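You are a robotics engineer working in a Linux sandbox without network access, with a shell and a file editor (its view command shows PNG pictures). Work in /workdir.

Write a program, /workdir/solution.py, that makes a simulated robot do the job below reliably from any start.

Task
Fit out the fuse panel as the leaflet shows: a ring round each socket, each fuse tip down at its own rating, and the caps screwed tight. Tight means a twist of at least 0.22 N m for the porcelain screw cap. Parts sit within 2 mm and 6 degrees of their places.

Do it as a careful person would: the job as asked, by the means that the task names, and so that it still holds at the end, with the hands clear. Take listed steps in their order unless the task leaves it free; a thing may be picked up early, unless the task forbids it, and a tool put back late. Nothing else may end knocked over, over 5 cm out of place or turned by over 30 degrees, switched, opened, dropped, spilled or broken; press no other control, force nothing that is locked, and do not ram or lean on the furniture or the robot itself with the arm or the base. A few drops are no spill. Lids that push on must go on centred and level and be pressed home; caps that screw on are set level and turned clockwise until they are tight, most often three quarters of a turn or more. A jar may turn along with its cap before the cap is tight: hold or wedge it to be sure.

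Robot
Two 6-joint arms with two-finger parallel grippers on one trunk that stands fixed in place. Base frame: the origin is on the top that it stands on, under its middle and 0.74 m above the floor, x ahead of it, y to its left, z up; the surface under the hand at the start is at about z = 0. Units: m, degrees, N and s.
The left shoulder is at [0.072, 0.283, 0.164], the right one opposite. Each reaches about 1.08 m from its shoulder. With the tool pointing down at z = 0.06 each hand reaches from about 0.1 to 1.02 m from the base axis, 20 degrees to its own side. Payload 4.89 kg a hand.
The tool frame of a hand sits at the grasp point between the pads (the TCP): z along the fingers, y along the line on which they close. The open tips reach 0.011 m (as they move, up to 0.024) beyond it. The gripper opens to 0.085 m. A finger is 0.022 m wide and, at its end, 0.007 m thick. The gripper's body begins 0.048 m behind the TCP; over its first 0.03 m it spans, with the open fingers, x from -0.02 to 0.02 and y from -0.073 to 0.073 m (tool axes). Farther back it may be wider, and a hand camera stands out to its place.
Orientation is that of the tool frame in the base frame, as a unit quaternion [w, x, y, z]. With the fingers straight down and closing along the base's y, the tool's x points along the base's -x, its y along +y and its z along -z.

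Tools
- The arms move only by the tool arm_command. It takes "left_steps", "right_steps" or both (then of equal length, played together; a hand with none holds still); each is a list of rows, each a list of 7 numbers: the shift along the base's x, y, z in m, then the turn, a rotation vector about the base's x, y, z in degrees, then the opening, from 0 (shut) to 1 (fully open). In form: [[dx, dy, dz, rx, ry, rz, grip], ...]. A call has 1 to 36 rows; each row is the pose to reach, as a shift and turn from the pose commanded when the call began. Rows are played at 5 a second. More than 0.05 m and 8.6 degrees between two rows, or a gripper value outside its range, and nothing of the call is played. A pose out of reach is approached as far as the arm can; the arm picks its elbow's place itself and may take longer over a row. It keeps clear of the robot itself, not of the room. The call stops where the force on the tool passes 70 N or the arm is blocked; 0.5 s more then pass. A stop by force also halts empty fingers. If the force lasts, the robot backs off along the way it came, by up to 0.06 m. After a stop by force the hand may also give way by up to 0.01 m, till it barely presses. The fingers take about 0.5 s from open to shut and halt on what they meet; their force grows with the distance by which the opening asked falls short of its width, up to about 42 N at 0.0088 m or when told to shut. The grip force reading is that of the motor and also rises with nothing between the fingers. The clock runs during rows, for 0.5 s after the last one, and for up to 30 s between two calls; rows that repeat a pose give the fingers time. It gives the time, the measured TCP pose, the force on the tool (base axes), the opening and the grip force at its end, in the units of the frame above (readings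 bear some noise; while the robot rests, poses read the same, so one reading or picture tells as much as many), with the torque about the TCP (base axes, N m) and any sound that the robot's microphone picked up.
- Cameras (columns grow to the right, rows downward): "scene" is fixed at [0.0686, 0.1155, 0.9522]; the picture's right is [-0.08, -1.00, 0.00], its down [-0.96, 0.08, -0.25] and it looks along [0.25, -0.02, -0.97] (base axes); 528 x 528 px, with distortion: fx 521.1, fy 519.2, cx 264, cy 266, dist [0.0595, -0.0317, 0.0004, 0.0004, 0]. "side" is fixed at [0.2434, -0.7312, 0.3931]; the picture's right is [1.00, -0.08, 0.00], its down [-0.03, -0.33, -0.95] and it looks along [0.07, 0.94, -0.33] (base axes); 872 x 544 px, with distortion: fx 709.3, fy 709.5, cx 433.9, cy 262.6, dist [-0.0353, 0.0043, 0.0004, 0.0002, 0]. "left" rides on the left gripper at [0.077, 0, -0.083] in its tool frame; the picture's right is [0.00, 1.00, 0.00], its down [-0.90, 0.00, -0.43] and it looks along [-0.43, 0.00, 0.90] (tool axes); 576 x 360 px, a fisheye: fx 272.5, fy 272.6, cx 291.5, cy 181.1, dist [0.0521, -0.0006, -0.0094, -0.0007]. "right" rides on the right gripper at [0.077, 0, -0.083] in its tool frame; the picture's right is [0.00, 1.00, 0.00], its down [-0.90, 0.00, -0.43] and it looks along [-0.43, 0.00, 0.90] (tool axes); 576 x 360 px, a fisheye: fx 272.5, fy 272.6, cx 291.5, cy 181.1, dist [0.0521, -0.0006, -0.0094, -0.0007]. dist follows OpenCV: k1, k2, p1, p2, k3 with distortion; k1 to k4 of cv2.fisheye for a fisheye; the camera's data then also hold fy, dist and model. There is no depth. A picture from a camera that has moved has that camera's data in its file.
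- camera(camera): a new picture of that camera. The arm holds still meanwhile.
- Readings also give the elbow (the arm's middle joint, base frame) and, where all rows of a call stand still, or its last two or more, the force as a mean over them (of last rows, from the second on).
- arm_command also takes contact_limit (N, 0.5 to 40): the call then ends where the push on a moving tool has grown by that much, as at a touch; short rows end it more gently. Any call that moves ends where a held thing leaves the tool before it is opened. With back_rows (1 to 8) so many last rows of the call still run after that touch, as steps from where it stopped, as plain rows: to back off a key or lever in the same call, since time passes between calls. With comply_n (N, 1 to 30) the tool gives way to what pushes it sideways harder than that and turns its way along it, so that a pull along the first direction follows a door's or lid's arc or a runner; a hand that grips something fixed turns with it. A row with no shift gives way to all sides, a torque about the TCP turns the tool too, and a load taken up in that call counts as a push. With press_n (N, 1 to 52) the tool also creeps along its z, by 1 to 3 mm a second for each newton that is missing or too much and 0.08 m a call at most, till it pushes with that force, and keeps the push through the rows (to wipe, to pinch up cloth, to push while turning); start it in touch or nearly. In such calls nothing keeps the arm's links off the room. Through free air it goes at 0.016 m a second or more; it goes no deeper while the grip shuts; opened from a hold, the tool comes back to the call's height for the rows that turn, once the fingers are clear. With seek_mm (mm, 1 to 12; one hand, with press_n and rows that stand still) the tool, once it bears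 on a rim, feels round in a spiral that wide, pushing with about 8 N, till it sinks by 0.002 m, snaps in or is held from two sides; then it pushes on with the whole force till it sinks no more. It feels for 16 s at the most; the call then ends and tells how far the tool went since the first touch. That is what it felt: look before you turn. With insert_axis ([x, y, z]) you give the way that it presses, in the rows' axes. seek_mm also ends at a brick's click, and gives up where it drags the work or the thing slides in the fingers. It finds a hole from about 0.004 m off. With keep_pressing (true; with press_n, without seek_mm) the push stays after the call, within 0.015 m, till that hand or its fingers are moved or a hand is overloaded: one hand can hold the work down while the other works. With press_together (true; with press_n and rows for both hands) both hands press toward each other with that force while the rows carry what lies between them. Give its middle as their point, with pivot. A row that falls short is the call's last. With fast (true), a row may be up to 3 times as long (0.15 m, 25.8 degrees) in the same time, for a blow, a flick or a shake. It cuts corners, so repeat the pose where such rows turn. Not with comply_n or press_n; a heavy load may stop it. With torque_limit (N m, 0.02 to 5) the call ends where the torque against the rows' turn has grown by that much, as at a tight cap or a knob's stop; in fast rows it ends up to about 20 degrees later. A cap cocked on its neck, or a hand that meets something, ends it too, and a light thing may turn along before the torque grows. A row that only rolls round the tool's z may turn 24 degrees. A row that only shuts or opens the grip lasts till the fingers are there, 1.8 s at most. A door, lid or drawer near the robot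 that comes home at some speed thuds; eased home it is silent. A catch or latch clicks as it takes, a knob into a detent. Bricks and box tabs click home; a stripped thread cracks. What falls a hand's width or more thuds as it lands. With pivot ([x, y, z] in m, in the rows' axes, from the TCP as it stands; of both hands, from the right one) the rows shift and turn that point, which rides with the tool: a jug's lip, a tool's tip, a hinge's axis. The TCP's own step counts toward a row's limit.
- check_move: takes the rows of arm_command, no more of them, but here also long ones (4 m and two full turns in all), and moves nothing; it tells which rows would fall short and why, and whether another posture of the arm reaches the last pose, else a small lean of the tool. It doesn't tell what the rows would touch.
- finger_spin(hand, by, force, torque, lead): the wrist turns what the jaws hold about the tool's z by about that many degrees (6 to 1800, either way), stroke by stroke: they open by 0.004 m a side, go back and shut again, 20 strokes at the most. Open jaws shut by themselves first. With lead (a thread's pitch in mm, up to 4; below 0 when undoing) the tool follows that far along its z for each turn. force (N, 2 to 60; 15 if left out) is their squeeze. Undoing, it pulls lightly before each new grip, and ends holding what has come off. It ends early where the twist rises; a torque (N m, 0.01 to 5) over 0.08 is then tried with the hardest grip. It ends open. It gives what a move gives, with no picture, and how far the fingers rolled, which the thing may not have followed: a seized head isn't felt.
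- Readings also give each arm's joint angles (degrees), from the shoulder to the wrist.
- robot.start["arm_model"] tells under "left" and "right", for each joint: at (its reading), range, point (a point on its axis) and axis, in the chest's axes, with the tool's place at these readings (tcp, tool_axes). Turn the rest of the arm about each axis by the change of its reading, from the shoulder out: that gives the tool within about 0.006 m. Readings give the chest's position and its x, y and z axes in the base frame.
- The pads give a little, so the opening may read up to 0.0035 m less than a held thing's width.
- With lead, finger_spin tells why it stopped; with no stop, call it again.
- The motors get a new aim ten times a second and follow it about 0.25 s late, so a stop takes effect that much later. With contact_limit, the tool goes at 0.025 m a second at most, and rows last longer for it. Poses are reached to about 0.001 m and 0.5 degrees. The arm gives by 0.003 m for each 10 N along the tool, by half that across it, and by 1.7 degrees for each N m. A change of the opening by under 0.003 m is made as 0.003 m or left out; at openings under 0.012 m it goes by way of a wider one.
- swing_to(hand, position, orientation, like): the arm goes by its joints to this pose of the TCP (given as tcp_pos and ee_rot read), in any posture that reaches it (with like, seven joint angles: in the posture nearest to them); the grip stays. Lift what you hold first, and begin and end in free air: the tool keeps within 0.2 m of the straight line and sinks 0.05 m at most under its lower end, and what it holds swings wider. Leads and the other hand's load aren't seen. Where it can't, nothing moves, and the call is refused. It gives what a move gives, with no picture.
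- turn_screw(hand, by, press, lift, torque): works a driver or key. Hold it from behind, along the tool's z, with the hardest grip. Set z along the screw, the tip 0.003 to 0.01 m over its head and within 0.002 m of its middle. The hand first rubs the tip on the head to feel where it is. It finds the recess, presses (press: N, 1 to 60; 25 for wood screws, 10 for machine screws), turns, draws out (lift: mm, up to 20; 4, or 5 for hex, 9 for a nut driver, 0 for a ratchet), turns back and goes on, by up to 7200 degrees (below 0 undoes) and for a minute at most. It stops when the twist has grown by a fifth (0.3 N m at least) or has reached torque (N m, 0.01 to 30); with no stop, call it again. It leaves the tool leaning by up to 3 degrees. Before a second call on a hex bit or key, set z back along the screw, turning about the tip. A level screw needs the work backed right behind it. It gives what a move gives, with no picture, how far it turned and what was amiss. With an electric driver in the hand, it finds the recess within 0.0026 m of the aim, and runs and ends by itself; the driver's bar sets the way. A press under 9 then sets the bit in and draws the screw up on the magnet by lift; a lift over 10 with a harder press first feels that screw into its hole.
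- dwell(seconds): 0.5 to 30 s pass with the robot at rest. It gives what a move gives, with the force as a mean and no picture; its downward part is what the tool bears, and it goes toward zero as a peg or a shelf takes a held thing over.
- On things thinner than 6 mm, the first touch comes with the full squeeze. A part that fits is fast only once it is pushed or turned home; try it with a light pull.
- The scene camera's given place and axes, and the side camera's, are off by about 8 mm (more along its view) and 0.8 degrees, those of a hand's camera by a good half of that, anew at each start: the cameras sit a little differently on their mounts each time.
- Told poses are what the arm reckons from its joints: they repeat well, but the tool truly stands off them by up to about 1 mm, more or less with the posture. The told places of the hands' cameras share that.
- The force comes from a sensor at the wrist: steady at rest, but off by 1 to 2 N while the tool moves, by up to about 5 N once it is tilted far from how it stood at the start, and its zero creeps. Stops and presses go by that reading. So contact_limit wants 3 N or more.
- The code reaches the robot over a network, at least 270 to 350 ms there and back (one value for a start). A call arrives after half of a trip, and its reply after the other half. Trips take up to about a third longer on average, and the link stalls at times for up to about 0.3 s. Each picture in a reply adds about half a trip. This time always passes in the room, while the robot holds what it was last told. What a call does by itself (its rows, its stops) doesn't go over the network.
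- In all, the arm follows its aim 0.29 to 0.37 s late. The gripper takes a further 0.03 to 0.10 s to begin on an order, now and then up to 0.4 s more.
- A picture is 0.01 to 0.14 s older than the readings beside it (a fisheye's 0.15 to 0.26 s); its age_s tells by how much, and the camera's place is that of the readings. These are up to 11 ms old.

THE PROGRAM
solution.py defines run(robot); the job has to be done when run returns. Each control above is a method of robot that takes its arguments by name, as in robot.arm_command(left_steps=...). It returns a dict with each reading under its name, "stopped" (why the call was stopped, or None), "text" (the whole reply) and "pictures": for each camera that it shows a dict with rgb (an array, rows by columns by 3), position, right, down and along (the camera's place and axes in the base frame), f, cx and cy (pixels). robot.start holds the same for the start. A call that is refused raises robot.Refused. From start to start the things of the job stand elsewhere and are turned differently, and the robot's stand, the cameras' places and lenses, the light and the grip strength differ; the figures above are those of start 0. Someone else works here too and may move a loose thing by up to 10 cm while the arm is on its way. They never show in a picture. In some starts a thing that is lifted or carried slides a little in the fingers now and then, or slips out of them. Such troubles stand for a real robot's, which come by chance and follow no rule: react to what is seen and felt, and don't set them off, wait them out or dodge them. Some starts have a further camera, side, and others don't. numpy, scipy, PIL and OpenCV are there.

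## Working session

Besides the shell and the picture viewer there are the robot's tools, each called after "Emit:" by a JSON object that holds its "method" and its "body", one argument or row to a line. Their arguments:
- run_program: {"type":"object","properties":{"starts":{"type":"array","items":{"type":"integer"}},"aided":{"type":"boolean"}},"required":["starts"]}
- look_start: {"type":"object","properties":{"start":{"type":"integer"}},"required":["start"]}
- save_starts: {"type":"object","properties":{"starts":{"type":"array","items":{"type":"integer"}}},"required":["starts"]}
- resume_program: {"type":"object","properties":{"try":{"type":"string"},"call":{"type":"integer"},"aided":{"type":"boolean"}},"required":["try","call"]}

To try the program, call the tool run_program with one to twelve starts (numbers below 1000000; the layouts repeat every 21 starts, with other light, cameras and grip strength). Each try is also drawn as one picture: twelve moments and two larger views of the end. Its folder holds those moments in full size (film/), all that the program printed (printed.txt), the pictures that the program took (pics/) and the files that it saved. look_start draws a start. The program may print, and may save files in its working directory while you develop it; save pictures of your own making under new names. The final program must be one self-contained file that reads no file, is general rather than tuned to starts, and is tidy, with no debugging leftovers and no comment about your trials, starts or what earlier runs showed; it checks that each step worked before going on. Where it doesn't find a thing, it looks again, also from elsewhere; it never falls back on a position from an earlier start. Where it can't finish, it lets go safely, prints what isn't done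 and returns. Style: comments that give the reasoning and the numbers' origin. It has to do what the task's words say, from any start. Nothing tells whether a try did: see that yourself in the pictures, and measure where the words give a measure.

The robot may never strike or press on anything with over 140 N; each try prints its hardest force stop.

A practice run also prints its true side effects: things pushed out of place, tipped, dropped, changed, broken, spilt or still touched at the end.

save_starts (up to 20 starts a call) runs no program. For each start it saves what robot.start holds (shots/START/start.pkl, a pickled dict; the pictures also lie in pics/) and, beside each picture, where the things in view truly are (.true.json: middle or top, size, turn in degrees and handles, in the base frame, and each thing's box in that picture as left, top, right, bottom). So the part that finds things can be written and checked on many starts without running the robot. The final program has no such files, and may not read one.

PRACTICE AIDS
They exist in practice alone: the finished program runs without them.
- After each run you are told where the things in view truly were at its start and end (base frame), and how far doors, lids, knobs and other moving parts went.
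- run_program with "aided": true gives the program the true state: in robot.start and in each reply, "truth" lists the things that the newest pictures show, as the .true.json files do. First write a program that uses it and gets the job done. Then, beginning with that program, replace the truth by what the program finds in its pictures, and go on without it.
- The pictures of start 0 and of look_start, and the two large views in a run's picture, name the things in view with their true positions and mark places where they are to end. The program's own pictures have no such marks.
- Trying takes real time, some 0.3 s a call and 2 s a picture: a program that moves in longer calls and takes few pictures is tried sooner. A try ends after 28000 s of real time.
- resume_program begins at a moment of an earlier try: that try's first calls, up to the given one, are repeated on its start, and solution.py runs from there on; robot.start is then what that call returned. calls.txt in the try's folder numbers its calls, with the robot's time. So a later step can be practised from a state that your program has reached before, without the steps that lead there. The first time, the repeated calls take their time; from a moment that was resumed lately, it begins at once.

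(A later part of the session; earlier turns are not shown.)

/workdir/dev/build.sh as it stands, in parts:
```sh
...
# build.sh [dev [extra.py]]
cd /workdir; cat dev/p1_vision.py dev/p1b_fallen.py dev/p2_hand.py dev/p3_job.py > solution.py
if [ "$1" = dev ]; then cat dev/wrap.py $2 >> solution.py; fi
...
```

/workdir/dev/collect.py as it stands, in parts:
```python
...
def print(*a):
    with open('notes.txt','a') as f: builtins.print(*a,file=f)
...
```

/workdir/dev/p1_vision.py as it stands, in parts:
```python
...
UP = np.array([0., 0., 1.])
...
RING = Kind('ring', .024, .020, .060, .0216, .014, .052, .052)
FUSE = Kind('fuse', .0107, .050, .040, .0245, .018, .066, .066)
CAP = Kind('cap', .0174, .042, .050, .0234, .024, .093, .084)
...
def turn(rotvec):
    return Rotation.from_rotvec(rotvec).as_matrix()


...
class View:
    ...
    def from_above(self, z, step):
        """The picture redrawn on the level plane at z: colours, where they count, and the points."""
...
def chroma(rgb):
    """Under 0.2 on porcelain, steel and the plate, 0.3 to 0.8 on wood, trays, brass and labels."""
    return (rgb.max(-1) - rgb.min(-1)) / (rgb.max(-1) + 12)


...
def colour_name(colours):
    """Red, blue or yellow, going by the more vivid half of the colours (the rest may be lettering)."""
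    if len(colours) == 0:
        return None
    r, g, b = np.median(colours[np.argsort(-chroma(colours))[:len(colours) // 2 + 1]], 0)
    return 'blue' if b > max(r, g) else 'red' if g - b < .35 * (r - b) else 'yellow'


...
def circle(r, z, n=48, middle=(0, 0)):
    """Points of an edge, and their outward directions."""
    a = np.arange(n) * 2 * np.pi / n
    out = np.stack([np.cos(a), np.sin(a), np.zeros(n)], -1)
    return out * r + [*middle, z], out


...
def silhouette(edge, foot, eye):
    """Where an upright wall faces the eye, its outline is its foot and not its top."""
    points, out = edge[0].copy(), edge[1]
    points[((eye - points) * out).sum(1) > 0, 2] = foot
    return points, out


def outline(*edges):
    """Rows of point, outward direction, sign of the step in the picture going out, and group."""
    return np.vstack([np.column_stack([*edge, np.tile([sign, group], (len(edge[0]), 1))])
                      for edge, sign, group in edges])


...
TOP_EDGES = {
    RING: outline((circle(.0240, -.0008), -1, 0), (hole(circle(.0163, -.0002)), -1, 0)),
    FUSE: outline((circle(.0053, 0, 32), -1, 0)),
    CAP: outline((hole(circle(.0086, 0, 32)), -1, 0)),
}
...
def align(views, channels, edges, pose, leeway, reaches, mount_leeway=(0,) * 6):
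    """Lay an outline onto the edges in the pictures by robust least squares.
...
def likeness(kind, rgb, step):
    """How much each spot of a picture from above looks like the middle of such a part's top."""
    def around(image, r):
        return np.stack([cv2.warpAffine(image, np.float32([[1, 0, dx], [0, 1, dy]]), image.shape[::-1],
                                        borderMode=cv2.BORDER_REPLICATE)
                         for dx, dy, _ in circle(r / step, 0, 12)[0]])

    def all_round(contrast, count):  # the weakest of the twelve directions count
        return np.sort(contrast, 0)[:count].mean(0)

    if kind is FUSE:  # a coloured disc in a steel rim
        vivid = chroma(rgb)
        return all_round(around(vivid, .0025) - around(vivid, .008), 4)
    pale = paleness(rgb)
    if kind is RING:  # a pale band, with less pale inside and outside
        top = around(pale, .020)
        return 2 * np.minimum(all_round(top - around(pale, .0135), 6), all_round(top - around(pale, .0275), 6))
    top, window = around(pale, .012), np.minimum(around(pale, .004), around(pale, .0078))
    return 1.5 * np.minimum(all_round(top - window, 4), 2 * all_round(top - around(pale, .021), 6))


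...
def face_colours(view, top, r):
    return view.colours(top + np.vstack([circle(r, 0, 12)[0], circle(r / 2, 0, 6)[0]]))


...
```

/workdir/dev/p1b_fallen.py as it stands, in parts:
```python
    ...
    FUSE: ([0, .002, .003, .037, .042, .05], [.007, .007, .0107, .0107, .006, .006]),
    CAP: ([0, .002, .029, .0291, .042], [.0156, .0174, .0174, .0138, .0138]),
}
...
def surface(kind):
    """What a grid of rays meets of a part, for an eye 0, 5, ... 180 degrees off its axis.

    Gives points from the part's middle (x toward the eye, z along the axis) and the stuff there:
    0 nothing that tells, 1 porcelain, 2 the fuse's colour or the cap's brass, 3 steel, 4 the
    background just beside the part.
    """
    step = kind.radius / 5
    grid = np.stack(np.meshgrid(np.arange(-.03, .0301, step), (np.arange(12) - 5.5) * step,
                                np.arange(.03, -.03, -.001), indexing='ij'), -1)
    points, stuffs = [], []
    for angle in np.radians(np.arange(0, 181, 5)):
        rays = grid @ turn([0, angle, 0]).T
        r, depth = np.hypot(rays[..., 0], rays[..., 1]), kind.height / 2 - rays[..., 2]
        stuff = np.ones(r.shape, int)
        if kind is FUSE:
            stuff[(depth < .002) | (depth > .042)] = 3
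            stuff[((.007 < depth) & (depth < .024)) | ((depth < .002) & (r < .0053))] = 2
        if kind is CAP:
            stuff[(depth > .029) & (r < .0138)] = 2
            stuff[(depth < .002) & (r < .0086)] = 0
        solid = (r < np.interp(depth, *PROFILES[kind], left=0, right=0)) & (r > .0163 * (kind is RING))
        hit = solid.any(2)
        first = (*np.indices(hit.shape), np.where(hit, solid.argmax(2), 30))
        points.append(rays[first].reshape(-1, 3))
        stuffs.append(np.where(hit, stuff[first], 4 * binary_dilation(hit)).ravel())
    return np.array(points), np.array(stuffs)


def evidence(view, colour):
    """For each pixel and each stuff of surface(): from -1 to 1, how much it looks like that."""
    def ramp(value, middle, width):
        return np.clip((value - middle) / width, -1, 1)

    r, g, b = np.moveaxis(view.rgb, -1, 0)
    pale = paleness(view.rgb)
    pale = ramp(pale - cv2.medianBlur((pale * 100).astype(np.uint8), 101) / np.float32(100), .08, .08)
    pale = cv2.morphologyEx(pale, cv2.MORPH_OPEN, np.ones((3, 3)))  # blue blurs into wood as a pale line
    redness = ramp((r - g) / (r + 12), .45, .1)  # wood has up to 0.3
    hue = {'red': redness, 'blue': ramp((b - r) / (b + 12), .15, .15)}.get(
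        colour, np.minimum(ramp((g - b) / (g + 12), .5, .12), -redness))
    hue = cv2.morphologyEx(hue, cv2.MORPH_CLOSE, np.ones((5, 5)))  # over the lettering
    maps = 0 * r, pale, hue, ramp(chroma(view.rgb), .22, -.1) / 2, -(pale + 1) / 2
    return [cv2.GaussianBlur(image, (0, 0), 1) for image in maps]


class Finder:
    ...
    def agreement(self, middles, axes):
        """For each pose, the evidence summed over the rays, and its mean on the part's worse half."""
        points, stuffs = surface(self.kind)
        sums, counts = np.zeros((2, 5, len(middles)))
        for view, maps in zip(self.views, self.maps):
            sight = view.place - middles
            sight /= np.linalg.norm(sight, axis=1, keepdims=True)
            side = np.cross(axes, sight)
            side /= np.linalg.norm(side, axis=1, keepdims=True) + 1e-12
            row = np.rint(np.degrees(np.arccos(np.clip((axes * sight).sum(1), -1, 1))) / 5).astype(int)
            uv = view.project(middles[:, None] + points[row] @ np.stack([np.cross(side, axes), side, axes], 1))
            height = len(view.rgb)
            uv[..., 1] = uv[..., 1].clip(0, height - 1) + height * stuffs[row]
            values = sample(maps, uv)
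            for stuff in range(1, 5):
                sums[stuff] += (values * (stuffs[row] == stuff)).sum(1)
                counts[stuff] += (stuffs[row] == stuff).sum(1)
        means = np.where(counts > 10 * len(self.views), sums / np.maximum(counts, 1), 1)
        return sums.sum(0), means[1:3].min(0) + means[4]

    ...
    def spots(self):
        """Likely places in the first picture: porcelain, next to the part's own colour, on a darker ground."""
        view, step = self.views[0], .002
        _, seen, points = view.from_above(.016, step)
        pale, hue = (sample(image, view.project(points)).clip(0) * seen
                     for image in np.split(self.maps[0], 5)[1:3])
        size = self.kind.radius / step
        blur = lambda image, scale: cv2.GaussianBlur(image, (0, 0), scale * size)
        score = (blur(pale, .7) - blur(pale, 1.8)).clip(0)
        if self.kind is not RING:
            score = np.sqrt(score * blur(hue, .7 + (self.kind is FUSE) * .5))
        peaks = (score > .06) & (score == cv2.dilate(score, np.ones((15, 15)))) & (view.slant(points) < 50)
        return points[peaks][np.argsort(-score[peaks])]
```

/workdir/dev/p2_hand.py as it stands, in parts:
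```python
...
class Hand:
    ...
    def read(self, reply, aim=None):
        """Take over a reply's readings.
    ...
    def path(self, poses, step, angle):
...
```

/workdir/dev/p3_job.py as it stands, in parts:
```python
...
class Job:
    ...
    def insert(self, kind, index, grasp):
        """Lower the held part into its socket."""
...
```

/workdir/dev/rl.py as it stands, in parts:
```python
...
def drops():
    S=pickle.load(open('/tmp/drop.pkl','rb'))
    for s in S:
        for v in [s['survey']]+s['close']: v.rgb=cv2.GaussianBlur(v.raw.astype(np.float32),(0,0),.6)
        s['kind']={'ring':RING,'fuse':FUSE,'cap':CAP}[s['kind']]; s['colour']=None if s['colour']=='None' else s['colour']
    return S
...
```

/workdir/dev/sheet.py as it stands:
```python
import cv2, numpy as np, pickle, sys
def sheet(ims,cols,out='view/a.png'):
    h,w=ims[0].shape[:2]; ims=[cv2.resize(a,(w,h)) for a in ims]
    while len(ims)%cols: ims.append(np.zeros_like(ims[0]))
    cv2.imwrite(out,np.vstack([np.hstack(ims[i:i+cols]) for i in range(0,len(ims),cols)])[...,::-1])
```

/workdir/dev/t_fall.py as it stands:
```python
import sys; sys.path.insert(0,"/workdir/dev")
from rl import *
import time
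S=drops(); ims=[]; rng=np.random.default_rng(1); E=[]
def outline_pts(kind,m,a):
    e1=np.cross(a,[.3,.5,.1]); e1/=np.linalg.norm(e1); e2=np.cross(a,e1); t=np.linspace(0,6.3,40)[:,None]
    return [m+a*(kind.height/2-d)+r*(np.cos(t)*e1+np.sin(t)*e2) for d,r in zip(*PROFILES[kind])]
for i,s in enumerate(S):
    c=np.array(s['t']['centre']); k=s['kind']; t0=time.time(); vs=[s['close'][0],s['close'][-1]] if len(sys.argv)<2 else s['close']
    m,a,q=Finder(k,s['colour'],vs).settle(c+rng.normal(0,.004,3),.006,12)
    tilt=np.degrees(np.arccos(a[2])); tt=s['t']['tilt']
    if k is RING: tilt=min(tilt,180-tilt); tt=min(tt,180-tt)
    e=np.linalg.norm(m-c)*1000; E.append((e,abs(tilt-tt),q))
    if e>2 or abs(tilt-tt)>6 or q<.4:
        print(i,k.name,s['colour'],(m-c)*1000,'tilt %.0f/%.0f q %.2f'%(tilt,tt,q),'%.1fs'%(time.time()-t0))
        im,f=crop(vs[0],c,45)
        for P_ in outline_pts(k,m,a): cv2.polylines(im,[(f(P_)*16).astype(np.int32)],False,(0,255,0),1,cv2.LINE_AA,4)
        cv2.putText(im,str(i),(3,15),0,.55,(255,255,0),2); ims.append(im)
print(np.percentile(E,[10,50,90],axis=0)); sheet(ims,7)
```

View /workdir/view/a.png

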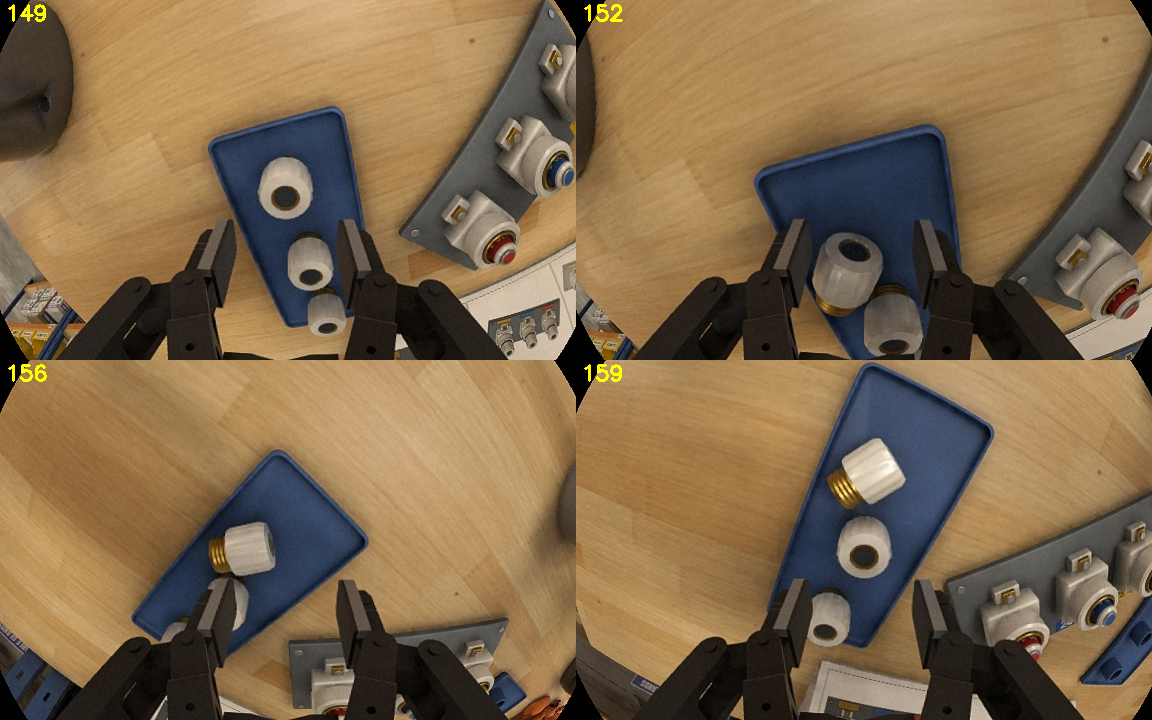

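```bash
cd /workdir && ls -la /tmp/drop.pkl && python - <<'E'
import re
s=open('dev/p1b_fallen.py').read()
s=s.replace("""    CAP: ([0, .002, .029, .0291, .042], [.0156, .0174, .0174, .0138, .0138]),""","""    CAP: ([0, .002, .029, .0291, .042], [.0156, .0174, .0174, .0132, .0132]),""")
s=s.replace("""            stuff[((.007 < depth) & (depth < .024)) | ((depth < .002) & (r < .0053))] = 2
""","""            stuff[((.007 < depth) & (depth < .024)) | ((depth < .002) & (r < .0053))] = 2
            stuff[(depth > .024) & (angle < .9)] = 0  # may be in a collar
""")
s=s.replace("(depth > .029) & (r < .0138)","(depth > .029) & (r < .0132)")
s=s.replace("""        colour, np.minimum(ramp((g - b) / (g + 12), .5, .12), -redness))
    hue = cv2.morphologyEx(hue, cv2.MORPH_CLOSE, np.ones((5, 5)))  # over the lettering
""","""        colour, np.minimum(ramp((g - b) / (g + 12), .5 if colour else .39, .1), -redness))
    hue = cv2.morphologyEx(hue, cv2.MORPH_CLOSE, np.ones((5, 5)))  # over the lettering
    hue -= (cv2.blur(hue, (61, 61)) + 1) * .35  # blue tells less on a blue tray
""")
open('dev/p1b_fallen.py','w').write(s)
E
python dev/t_fall.py
```

```text
-rw-r--r-- 1 agent agent 157563314 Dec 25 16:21 /tmp/drop.pkl
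0 fuse blue [7.35 4.4  1.15] tilt 22/0 q 0.01 0.6s
1 ring None [-0.49  0.21  4.05] tilt 10/0 q 0.49 0.5s
2 fuse red [ 0.45 -0.49 -0.21] tilt 90/90 q 0.38 0.4s
3 ring None [-1.64  1.37  5.16] tilt 13/0 q 0.41 0.4s
4 fuse yellow [-0.27 -1.69  0.41] tilt 4/0 q -0.25 0.8s
6 cap None [1.47 0.19 0.84] tilt 85/90 q -0.01 0.4s
7 cap None [-0.14 -0.61  0.41] tilt 90/91 q 0.09 0.8s
9 ring None [-2.42 -0.25  4.89] tilt 12/0 q 0.56 0.3s
11 ring None [0.03 0.15 3.15] tilt 6/0 q 0.70 0.4s
12 fuse yellow [0.17 1.03 1.05] tilt 92/90 q 0.35 0.8s
15 cap None [-2.49 -0.29  2.25] tilt 172/180 q 0.23 0.6s
16 fuse blue [6.85 6.2  2.1 ] tilt 24/0 q 0.06 0.9s
17 ring None [-1.73 -0.02  6.71] tilt 14/0 q 0.46 0.3s
18 fuse red [-0.25  0.55  0.78] tilt 94/90 q 0.20 0.9s
19 ring None [-1.17 -0.46  3.59] tilt 8/0 q 0.65 0.3s
22 cap None [-0.72  0.75  0.13] tilt 92/90 q -0.11 0.5s
24 fuse blue [ 5.3  -1.81 13.87] tilt 133/2 q 0.12 1.0s
25 ring None [-0.48  1.38  4.84] tilt 23/17 q 0.35 0.2s
26 fuse red [-0.63 -0.21 -0.4 ] tilt 98/99 q 0.15 0.5s
27 ring None [0.32 2.23 5.28] tilt 23/16 q 0.31 0.3s
28 fuse yellow [-1.2   0.83  0.92] tilt 178/180 q -0.86 0.5s
30 cap None [0.17 1.05 1.07] tilt 94/90 q 0.09 0.4s
31 cap None [ 6.97 10.23 16.97] tilt 108/90 q -0.17 0.3s
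32 fuse blue [ -7.2  -10.24   2.49] tilt 38/11 q 0.13 0.8s
33 ring None [-1.21  0.79  5.54] tilt 8/0 q 0.46 0.3s
34 fuse red [ 0.74 -0.75  1.79] tilt 30/25 q -0.22 0.8s
35 ring None [ 0.04 -0.14  2.  ] tilt 4/0 q 0.67 0.4s
36 fuse yellow [ 0.12  0.24 -0.02] tilt 90/90 q 0.35 0.6s
38 cap None [1.41 0.01 0.06] tilt 85/90 q -0.12 0.4s
39 cap None [0.41 0.54 2.08] tilt 5/0 q 0.58 0.4s
40 fuse blue [ 7.82 -2.84 -1.43] tilt 117/16 q -0.19 0.4s
41 ring None [-2.2   0.57  2.57] tilt 6/0 q 0.55 0.3s
42 fuse red [-0.94 -0.33  0.36] tilt 116/118 q 0.28 0.4s
43 ring None [-1.45  0.22  1.77] tilt 4/0 q 0.39 0.2s
44 fuse yellow [-1.68  0.74  0.3 ] tilt 112/115 q 0.36 0.5s
48 fuse blue [-0.25 -0.11  1.49] tilt 94/90 q 0.31 0.4s
49 fuse red [ 0.31 -0.09  1.37] tilt 92/90 q 0.11 0.8s
50 ring None [-0.33  0.18  4.8 ] tilt 12/0 q 0.58 0.4s
51 fuse yellow [ 1.02 -0.05  2.12] tilt 96/90 q 0.53 0.8s
52 cap None [2.14 1.   0.93] tilt 176/180 q 0.26 0.4s
56 ring None [ 0.06 -0.28 -0.48] tilt 9/0 q 0.61 0.3s
57 fuse red [0.13 0.1  0.79] tilt 93/90 q 0.35 0.4s
59 fuse yellow [-0.17 -0.61  1.47] tilt 90/90 q 0.24 0.7s
60 cap None [-0.59 -0.19  0.42] tilt 179/180 q 0.19 0.7s
62 cap None [-0.06  0.57  0.69] tilt 177/180 q 0.20 0.3s
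[[ 0.71  0.65 -0.09]
 [ 1.69  3.99  0.39]
 [ 6.69 13.61  0.62]]
```

View /workdir/view/a.png

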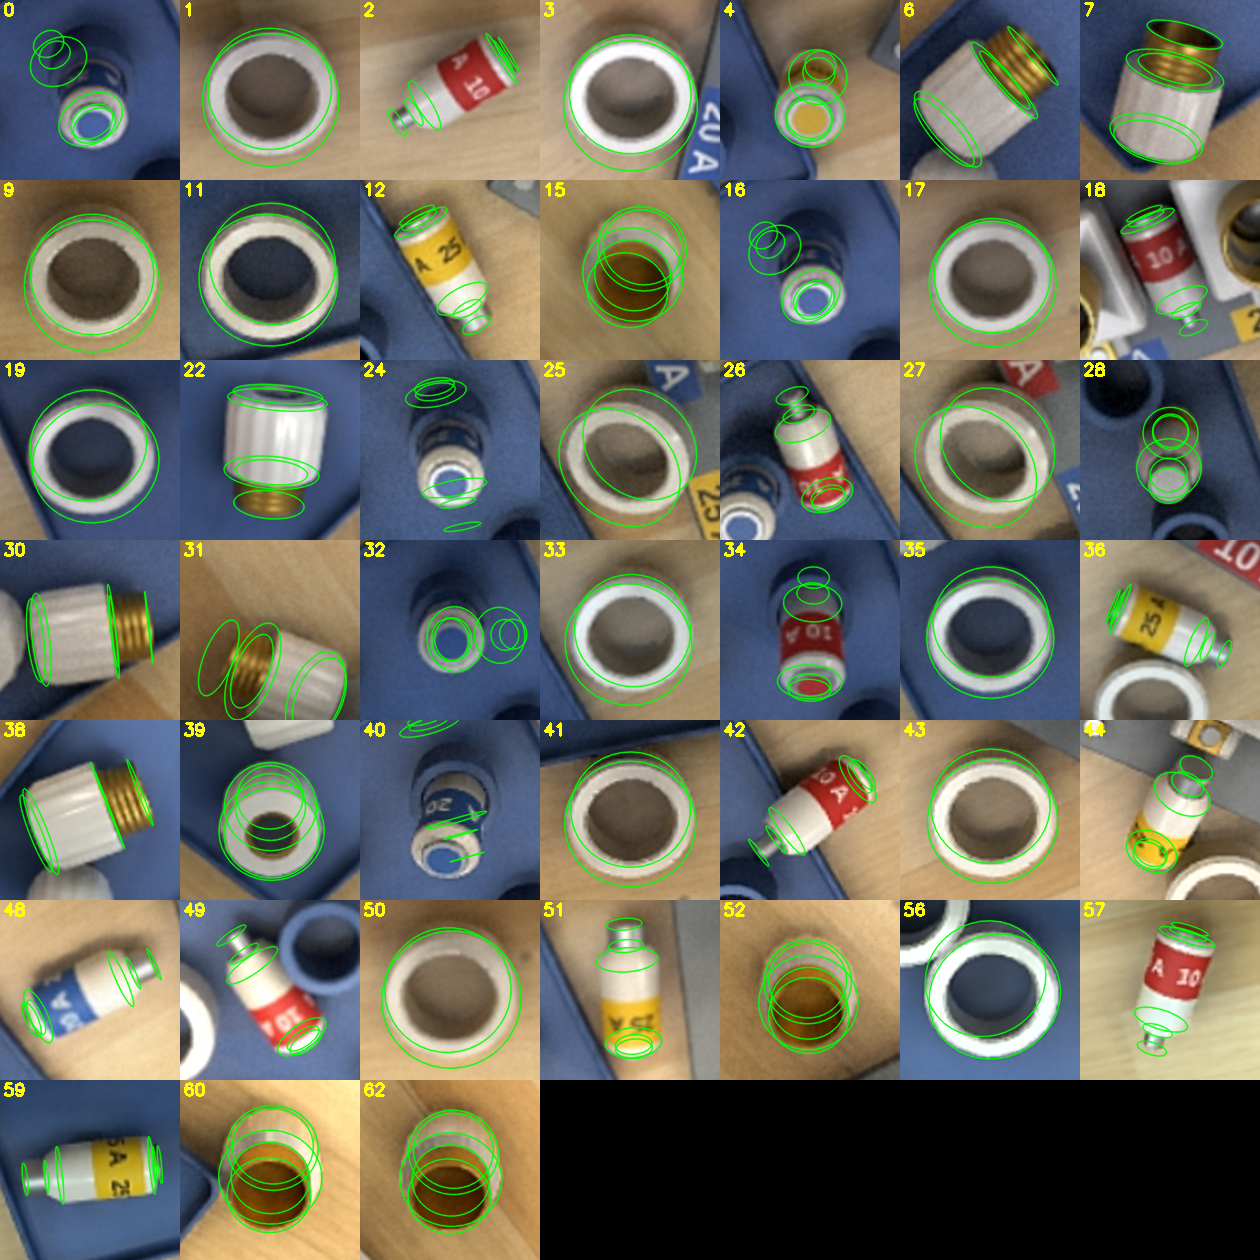

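```bash
cd /workdir && python - <<'E'
s=open('dev/p1b_fallen.py').read()
s=s.replace("""    hue -= (cv2.blur(hue, (61, 61)) + 1) * .35  # blue tells less on a blue tray
""","""    hue -= (cv2.medianBlur((hue * 100 + 100).astype(np.uint8), 61) / np.float32(200))  # blue tells nothing on a blue tray
""")
s=s.replace("""        if kind is CAP:
            stuff[(depth > .029)""","""        if kind is RING:
            stuff[(.002 < depth) & (depth < .018)] = 3  # its walls lie in shadow
        if kind is CAP:
            stuff[(depth > .029)""")
open('dev/p1b_fallen.py','w').write(s)
s=open('dev/t_fall.py').read()
s=s.replace("if e>2 or abs(tilt-tt)>6 or q<.4:","if e>2.5 or abs(tilt-tt)>7 or s['colour']=='blue':")
open('dev/t_fall.py','w').write(s)
E
python dev/t_fall.py; echo; python dev/t_fall.py 3
```

```text
0 fuse blue [ 3.33 -4.87 12.73] tilt 127/0 q 0.05 1.0s
8 fuse blue [-0.55  0.84  0.38] tilt 120/121 q 0.46 0.5s
15 cap None [-2.55 -0.33  2.03] tilt 172/180 q 0.23 0.4s
16 fuse blue [ 4.81 -4.02 12.45] tilt 125/0 q 0.06 0.6s
17 ring None [-0.48 -0.42  3.04] tilt 3/0 q 0.57 0.3s
24 fuse blue [ 2.5  -4.71 12.32] tilt 125/2 q 0.08 1.4s
31 cap None [ 6.95 10.46 15.43] tilt 108/90 q -0.16 0.4s
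32 fuse blue [-7.22  2.71  0.75] tilt 32/11 q -0.35 0.4s
33 ring None [-0.57 -0.02  2.8 ] tilt 6/0 q 0.59 0.2s
40 fuse blue [ 8.32 -5.08 -2.17] tilt 112/16 q -0.26 0.5s
48 fuse blue [-0.36 -0.09  1.45] tilt 94/90 q 0.46 0.6s
52 cap None [2.12 0.96 1.08] tilt 176/180 q 0.26 0.8s
55 fuse blue [-0.34  0.16  0.19] tilt 90/90 q 0.53 0.6s
[[ 0.6   0.82 -0.03]
 [ 1.47  2.79  0.48]
 [ 3.25  7.98  0.66]]

0 fuse blue [ 0.17  0.16 13.11] tilt 176/0 q -0.18 0.7s
8 fuse blue [-0.31  0.75  0.38] tilt 120/121 q 0.45 0.9s
16 fuse blue [ 0.61  0.28 14.6 ] tilt 173/0 q -0.17 0.5s
24 fuse blue [ 0.67  0.18 13.98] tilt 175/2 q -0.19 0.7s
31 cap None [-2.14  5.35  2.23] tilt 80/90 q -0.32 0.4s
32 fuse blue [ 5.55 -1.52 -1.29] tilt 3/11 q -0.46 0.8s
40 fuse blue [-1.41 -1.15 -6.06] tilt 159/16 q -0.34 0.8s
48 fuse blue [-0.29 -0.09  1.89] tilt 94/90 q 0.48 0.8s
55 fuse blue [-0.01  0.2   0.47] tilt 92/90 q 0.54 0.9s
56 ring None [ 0.78 -0.49  2.82] tilt 2/0 q 0.62 0.5s
[[ 0.56  0.52 -0.16]
 [ 1.2   1.96  0.48]
 [ 2.85  6.66  0.67]]
```

View /workdir/view/a.png

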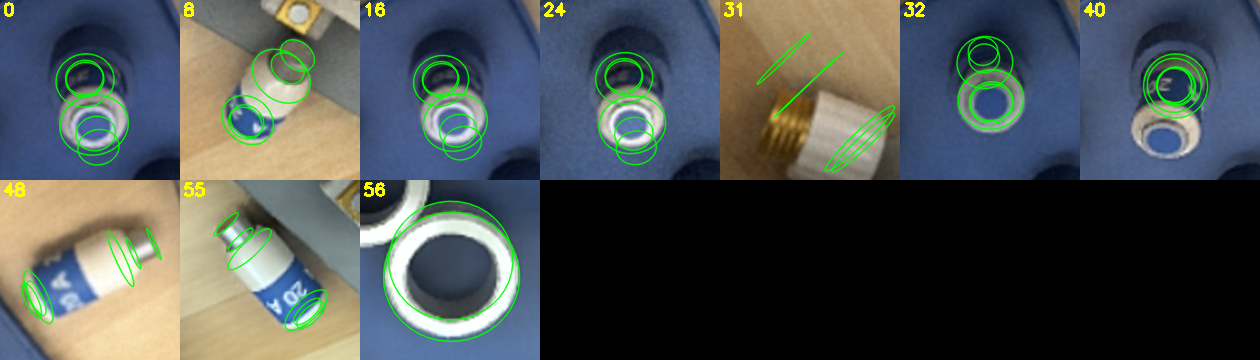

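```bash
cd /workdir && python - <<'E'
s=open('dev/p1b_fallen.py').read()
s=s.replace("""            stuff[((.007 < depth) & (depth < .024)) | ((depth < .002) & (r < .0053))] = 2
""","""            stuff[(.007 < depth) & (depth < .024)] = 2
            stuff[(depth < .002) & (r < .0053)] = 5
""")
s=s.replace("""    hue -= (cv2""","""    disc = 2 * np.minimum(hue, cv2.morphologyEx(pale, cv2.MORPH_CLOSE, np.ones((21, 21))))
    hue -= (cv2""")
s=s.replace("-(pale + 1) / 2\n","-(pale + 1) / 2, disc\n")
s=s.replace("np.zeros((2, 5, len(middles)))","np.zeros((2, 6, len(middles)))").replace("range(1, 5)","range(1, 6)").replace("self.maps[0], 5)","self.maps[0], 6)")
open('dev/p1b_fallen.py','w').write(s)
E
python dev/t_fall.py 3
```

```text
0 fuse blue [-1.48  1.38 -0.57] tilt 5/0 q -0.53 0.8s
8 fuse blue [-0.43  0.63  0.4 ] tilt 121/121 q 0.45 0.8s
16 fuse blue [-3.13 -6.08  0.63] tilt 16/0 q -0.41 0.7s
24 fuse blue [ 1.51  0.94 -0.28] tilt 4/2 q -0.55 0.7s
31 cap None [-2.14  5.35  2.23] tilt 80/90 q -0.32 0.4s
32 fuse blue [ 2.87 -2.6  -1.56] tilt 5/11 q -0.50 0.5s
40 fuse blue [-1.36 -1.   -6.11] tilt 159/16 q -0.34 0.5s
48 fuse blue [-0.15 -0.02  1.63] tilt 94/90 q 0.48 0.5s
55 fuse blue [-0.    0.12  0.52] tilt 92/90 q 0.53 1.0s
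56 ring None [ 0.78 -0.49  2.82] tilt 2/0 q 0.62 0.3s
[[ 0.53  0.58 -0.29]
 [ 1.2   1.9   0.48]
 [ 2.38  5.44  0.67]]
```

View /workdir/view/a.png

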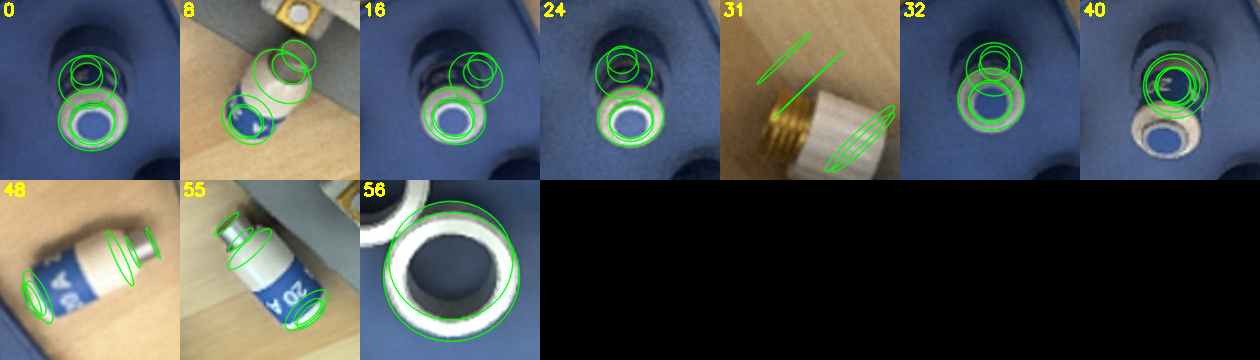

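```bash
cd /workdir && python - <<'E'
s=open('dev/p1b_fallen.py').read()
s=s.replace("""            stuff[(.007 < depth) & (depth < .024)] = 2
            stuff[(depth < .002) & (r < .0053)] = 5
""","""            stuff[((.007 < depth) & (depth < .024)) | ((depth < .002) & (r < .0053))] = 2
""")
s=s.replace("""    disc = 2 * np.minimum(hue, cv2.morphologyEx(pale, cv2.MORPH_CLOSE, np.ones((21, 21))))
""","")
s=s.replace("-(pale + 1) / 2, disc\n","-(pale + 1) / 2\n")
s=s.replace("np.zeros((2, 6, len(middles)))","np.zeros((2, 5, len(middles)))").replace("range(1, 6)","range(1, 5)").replace("self.maps[0], 6)","self.maps[0], 5)")
s+='''

def leaning_fuse(views, colour, near):
    """Middle and axis of a fuse near a point whose coloured disc faces upward, or None.

    Its collar hides its foot, so it is found by its top: the disc and, 5 mm lower, the shoulder.
    """
    def edges(eye):
        return np.vstack([TOP_EDGES[FUSE], outline((silhouette(circle(.0105, -.003), -.0069, eye), 1, 1))])

    best, found = .45, None
    for view in views:
        rgb, seen, points = view.from_above(FUSE.height, .0015)
        score = likeness(FUSE, rgb, .0015) * seen * (np.linalg.norm((points - near)[..., :2], axis=-1) < .03)
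        top = points[np.unravel_index(score.argmax(), score.shape)]
        pose, share = align(views, [chroma(v.rgb) for v in views], edges, [*top, 0, 0, 0],
                            [.005, .005, .005, .4, .4, 0], (6, 4, 3, 2, 2))
        axis = turn(pose[3:]) @ UP
        if share > best and colour_name(face_colours(view, pose[:3], .003)) == colour:
            best, found = share, (pose[:3] - axis * FUSE.height / 2, axis, share)
    return found
'''
open('dev/p1b_fallen.py','w').write(s)
E
cat > /tmp/b.py <<'E'
import sys; sys.path.insert(0,"/workdir/dev")
from rl import *
S=drops()
for i,s in enumerate(S):
    if s['kind'] is FUSE:
        c=np.array(s['t']['centre']); r=leaning_fuse(s['close'],s['colour'],c)
        print(i,s['colour'],s['t']['tilt'],c*1000,len(s['close']),r and ((r[0]-c)*1000,'%.0f'%np.degrees(np.arccos(r[1][2])),'%.2f'%r[2]))
E
python /tmp/b.py
```

```text
0 blue 0 [382. 194.  29.] 3 (array([ 0.4 , -1.16, -0.08]), '2', '0.91')
2 red 90 [111.  95.  11.] 3 None
4 yellow 0 [247. 141.  25.] 3 (array([ 0.76, -0.19, -0.  ]), '2', '0.87')
8 blue 121 [227.  51.  20.] 3 None
10 red 90 [226.  96.  11.] 3 None
12 yellow 90 [320. 143.  11.] 3 None
16 blue 0 [381. 194.  29.] 3 (array([ 0.59, -0.68,  0.36]), '1', '0.91')
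18 red 90 [271. -61.  21.] 3 None
20 yellow 109 [202. -74.  17.] 3 None
24 blue 2 [381. 194.  29.] 3 (array([0.48, 0.23, 0.27]), '2', '0.85')
26 red 99 [380. 168.  18.] 3 None
28 yellow 180 [283. 186.  29.] 3 None
32 blue 11 [382. 194.  29.] 3 (array([ 0.41, -0.76, -0.14]), '11', '0.89')
34 red 25 [309. 195.  34.] 3 (array([ 0.42, -0.39, -0.08]), '27', '0.84')
36 yellow 90 [304.  97.  11.] 3 None
40 blue 16 [380. 196.  32.] 3 (array([-1.  , -1.16,  0.1 ]), '18', '0.92')
42 red 118 [334. 148.  19.] 3 None
44 yellow 115 [303.  79.  18.] 3 None
48 blue 90 [386. 118.  11.] 3 None
49 red 90 [373. 220.  15.] 3 None
51 yellow 90 [245. 134.  11.] 3 None
55 blue 90 [253.  94.  11.] 3 None
57 red 90 [139. 136.  11.] 3 None
59 yellow 90 [248. 269.  15.] 3 None
```

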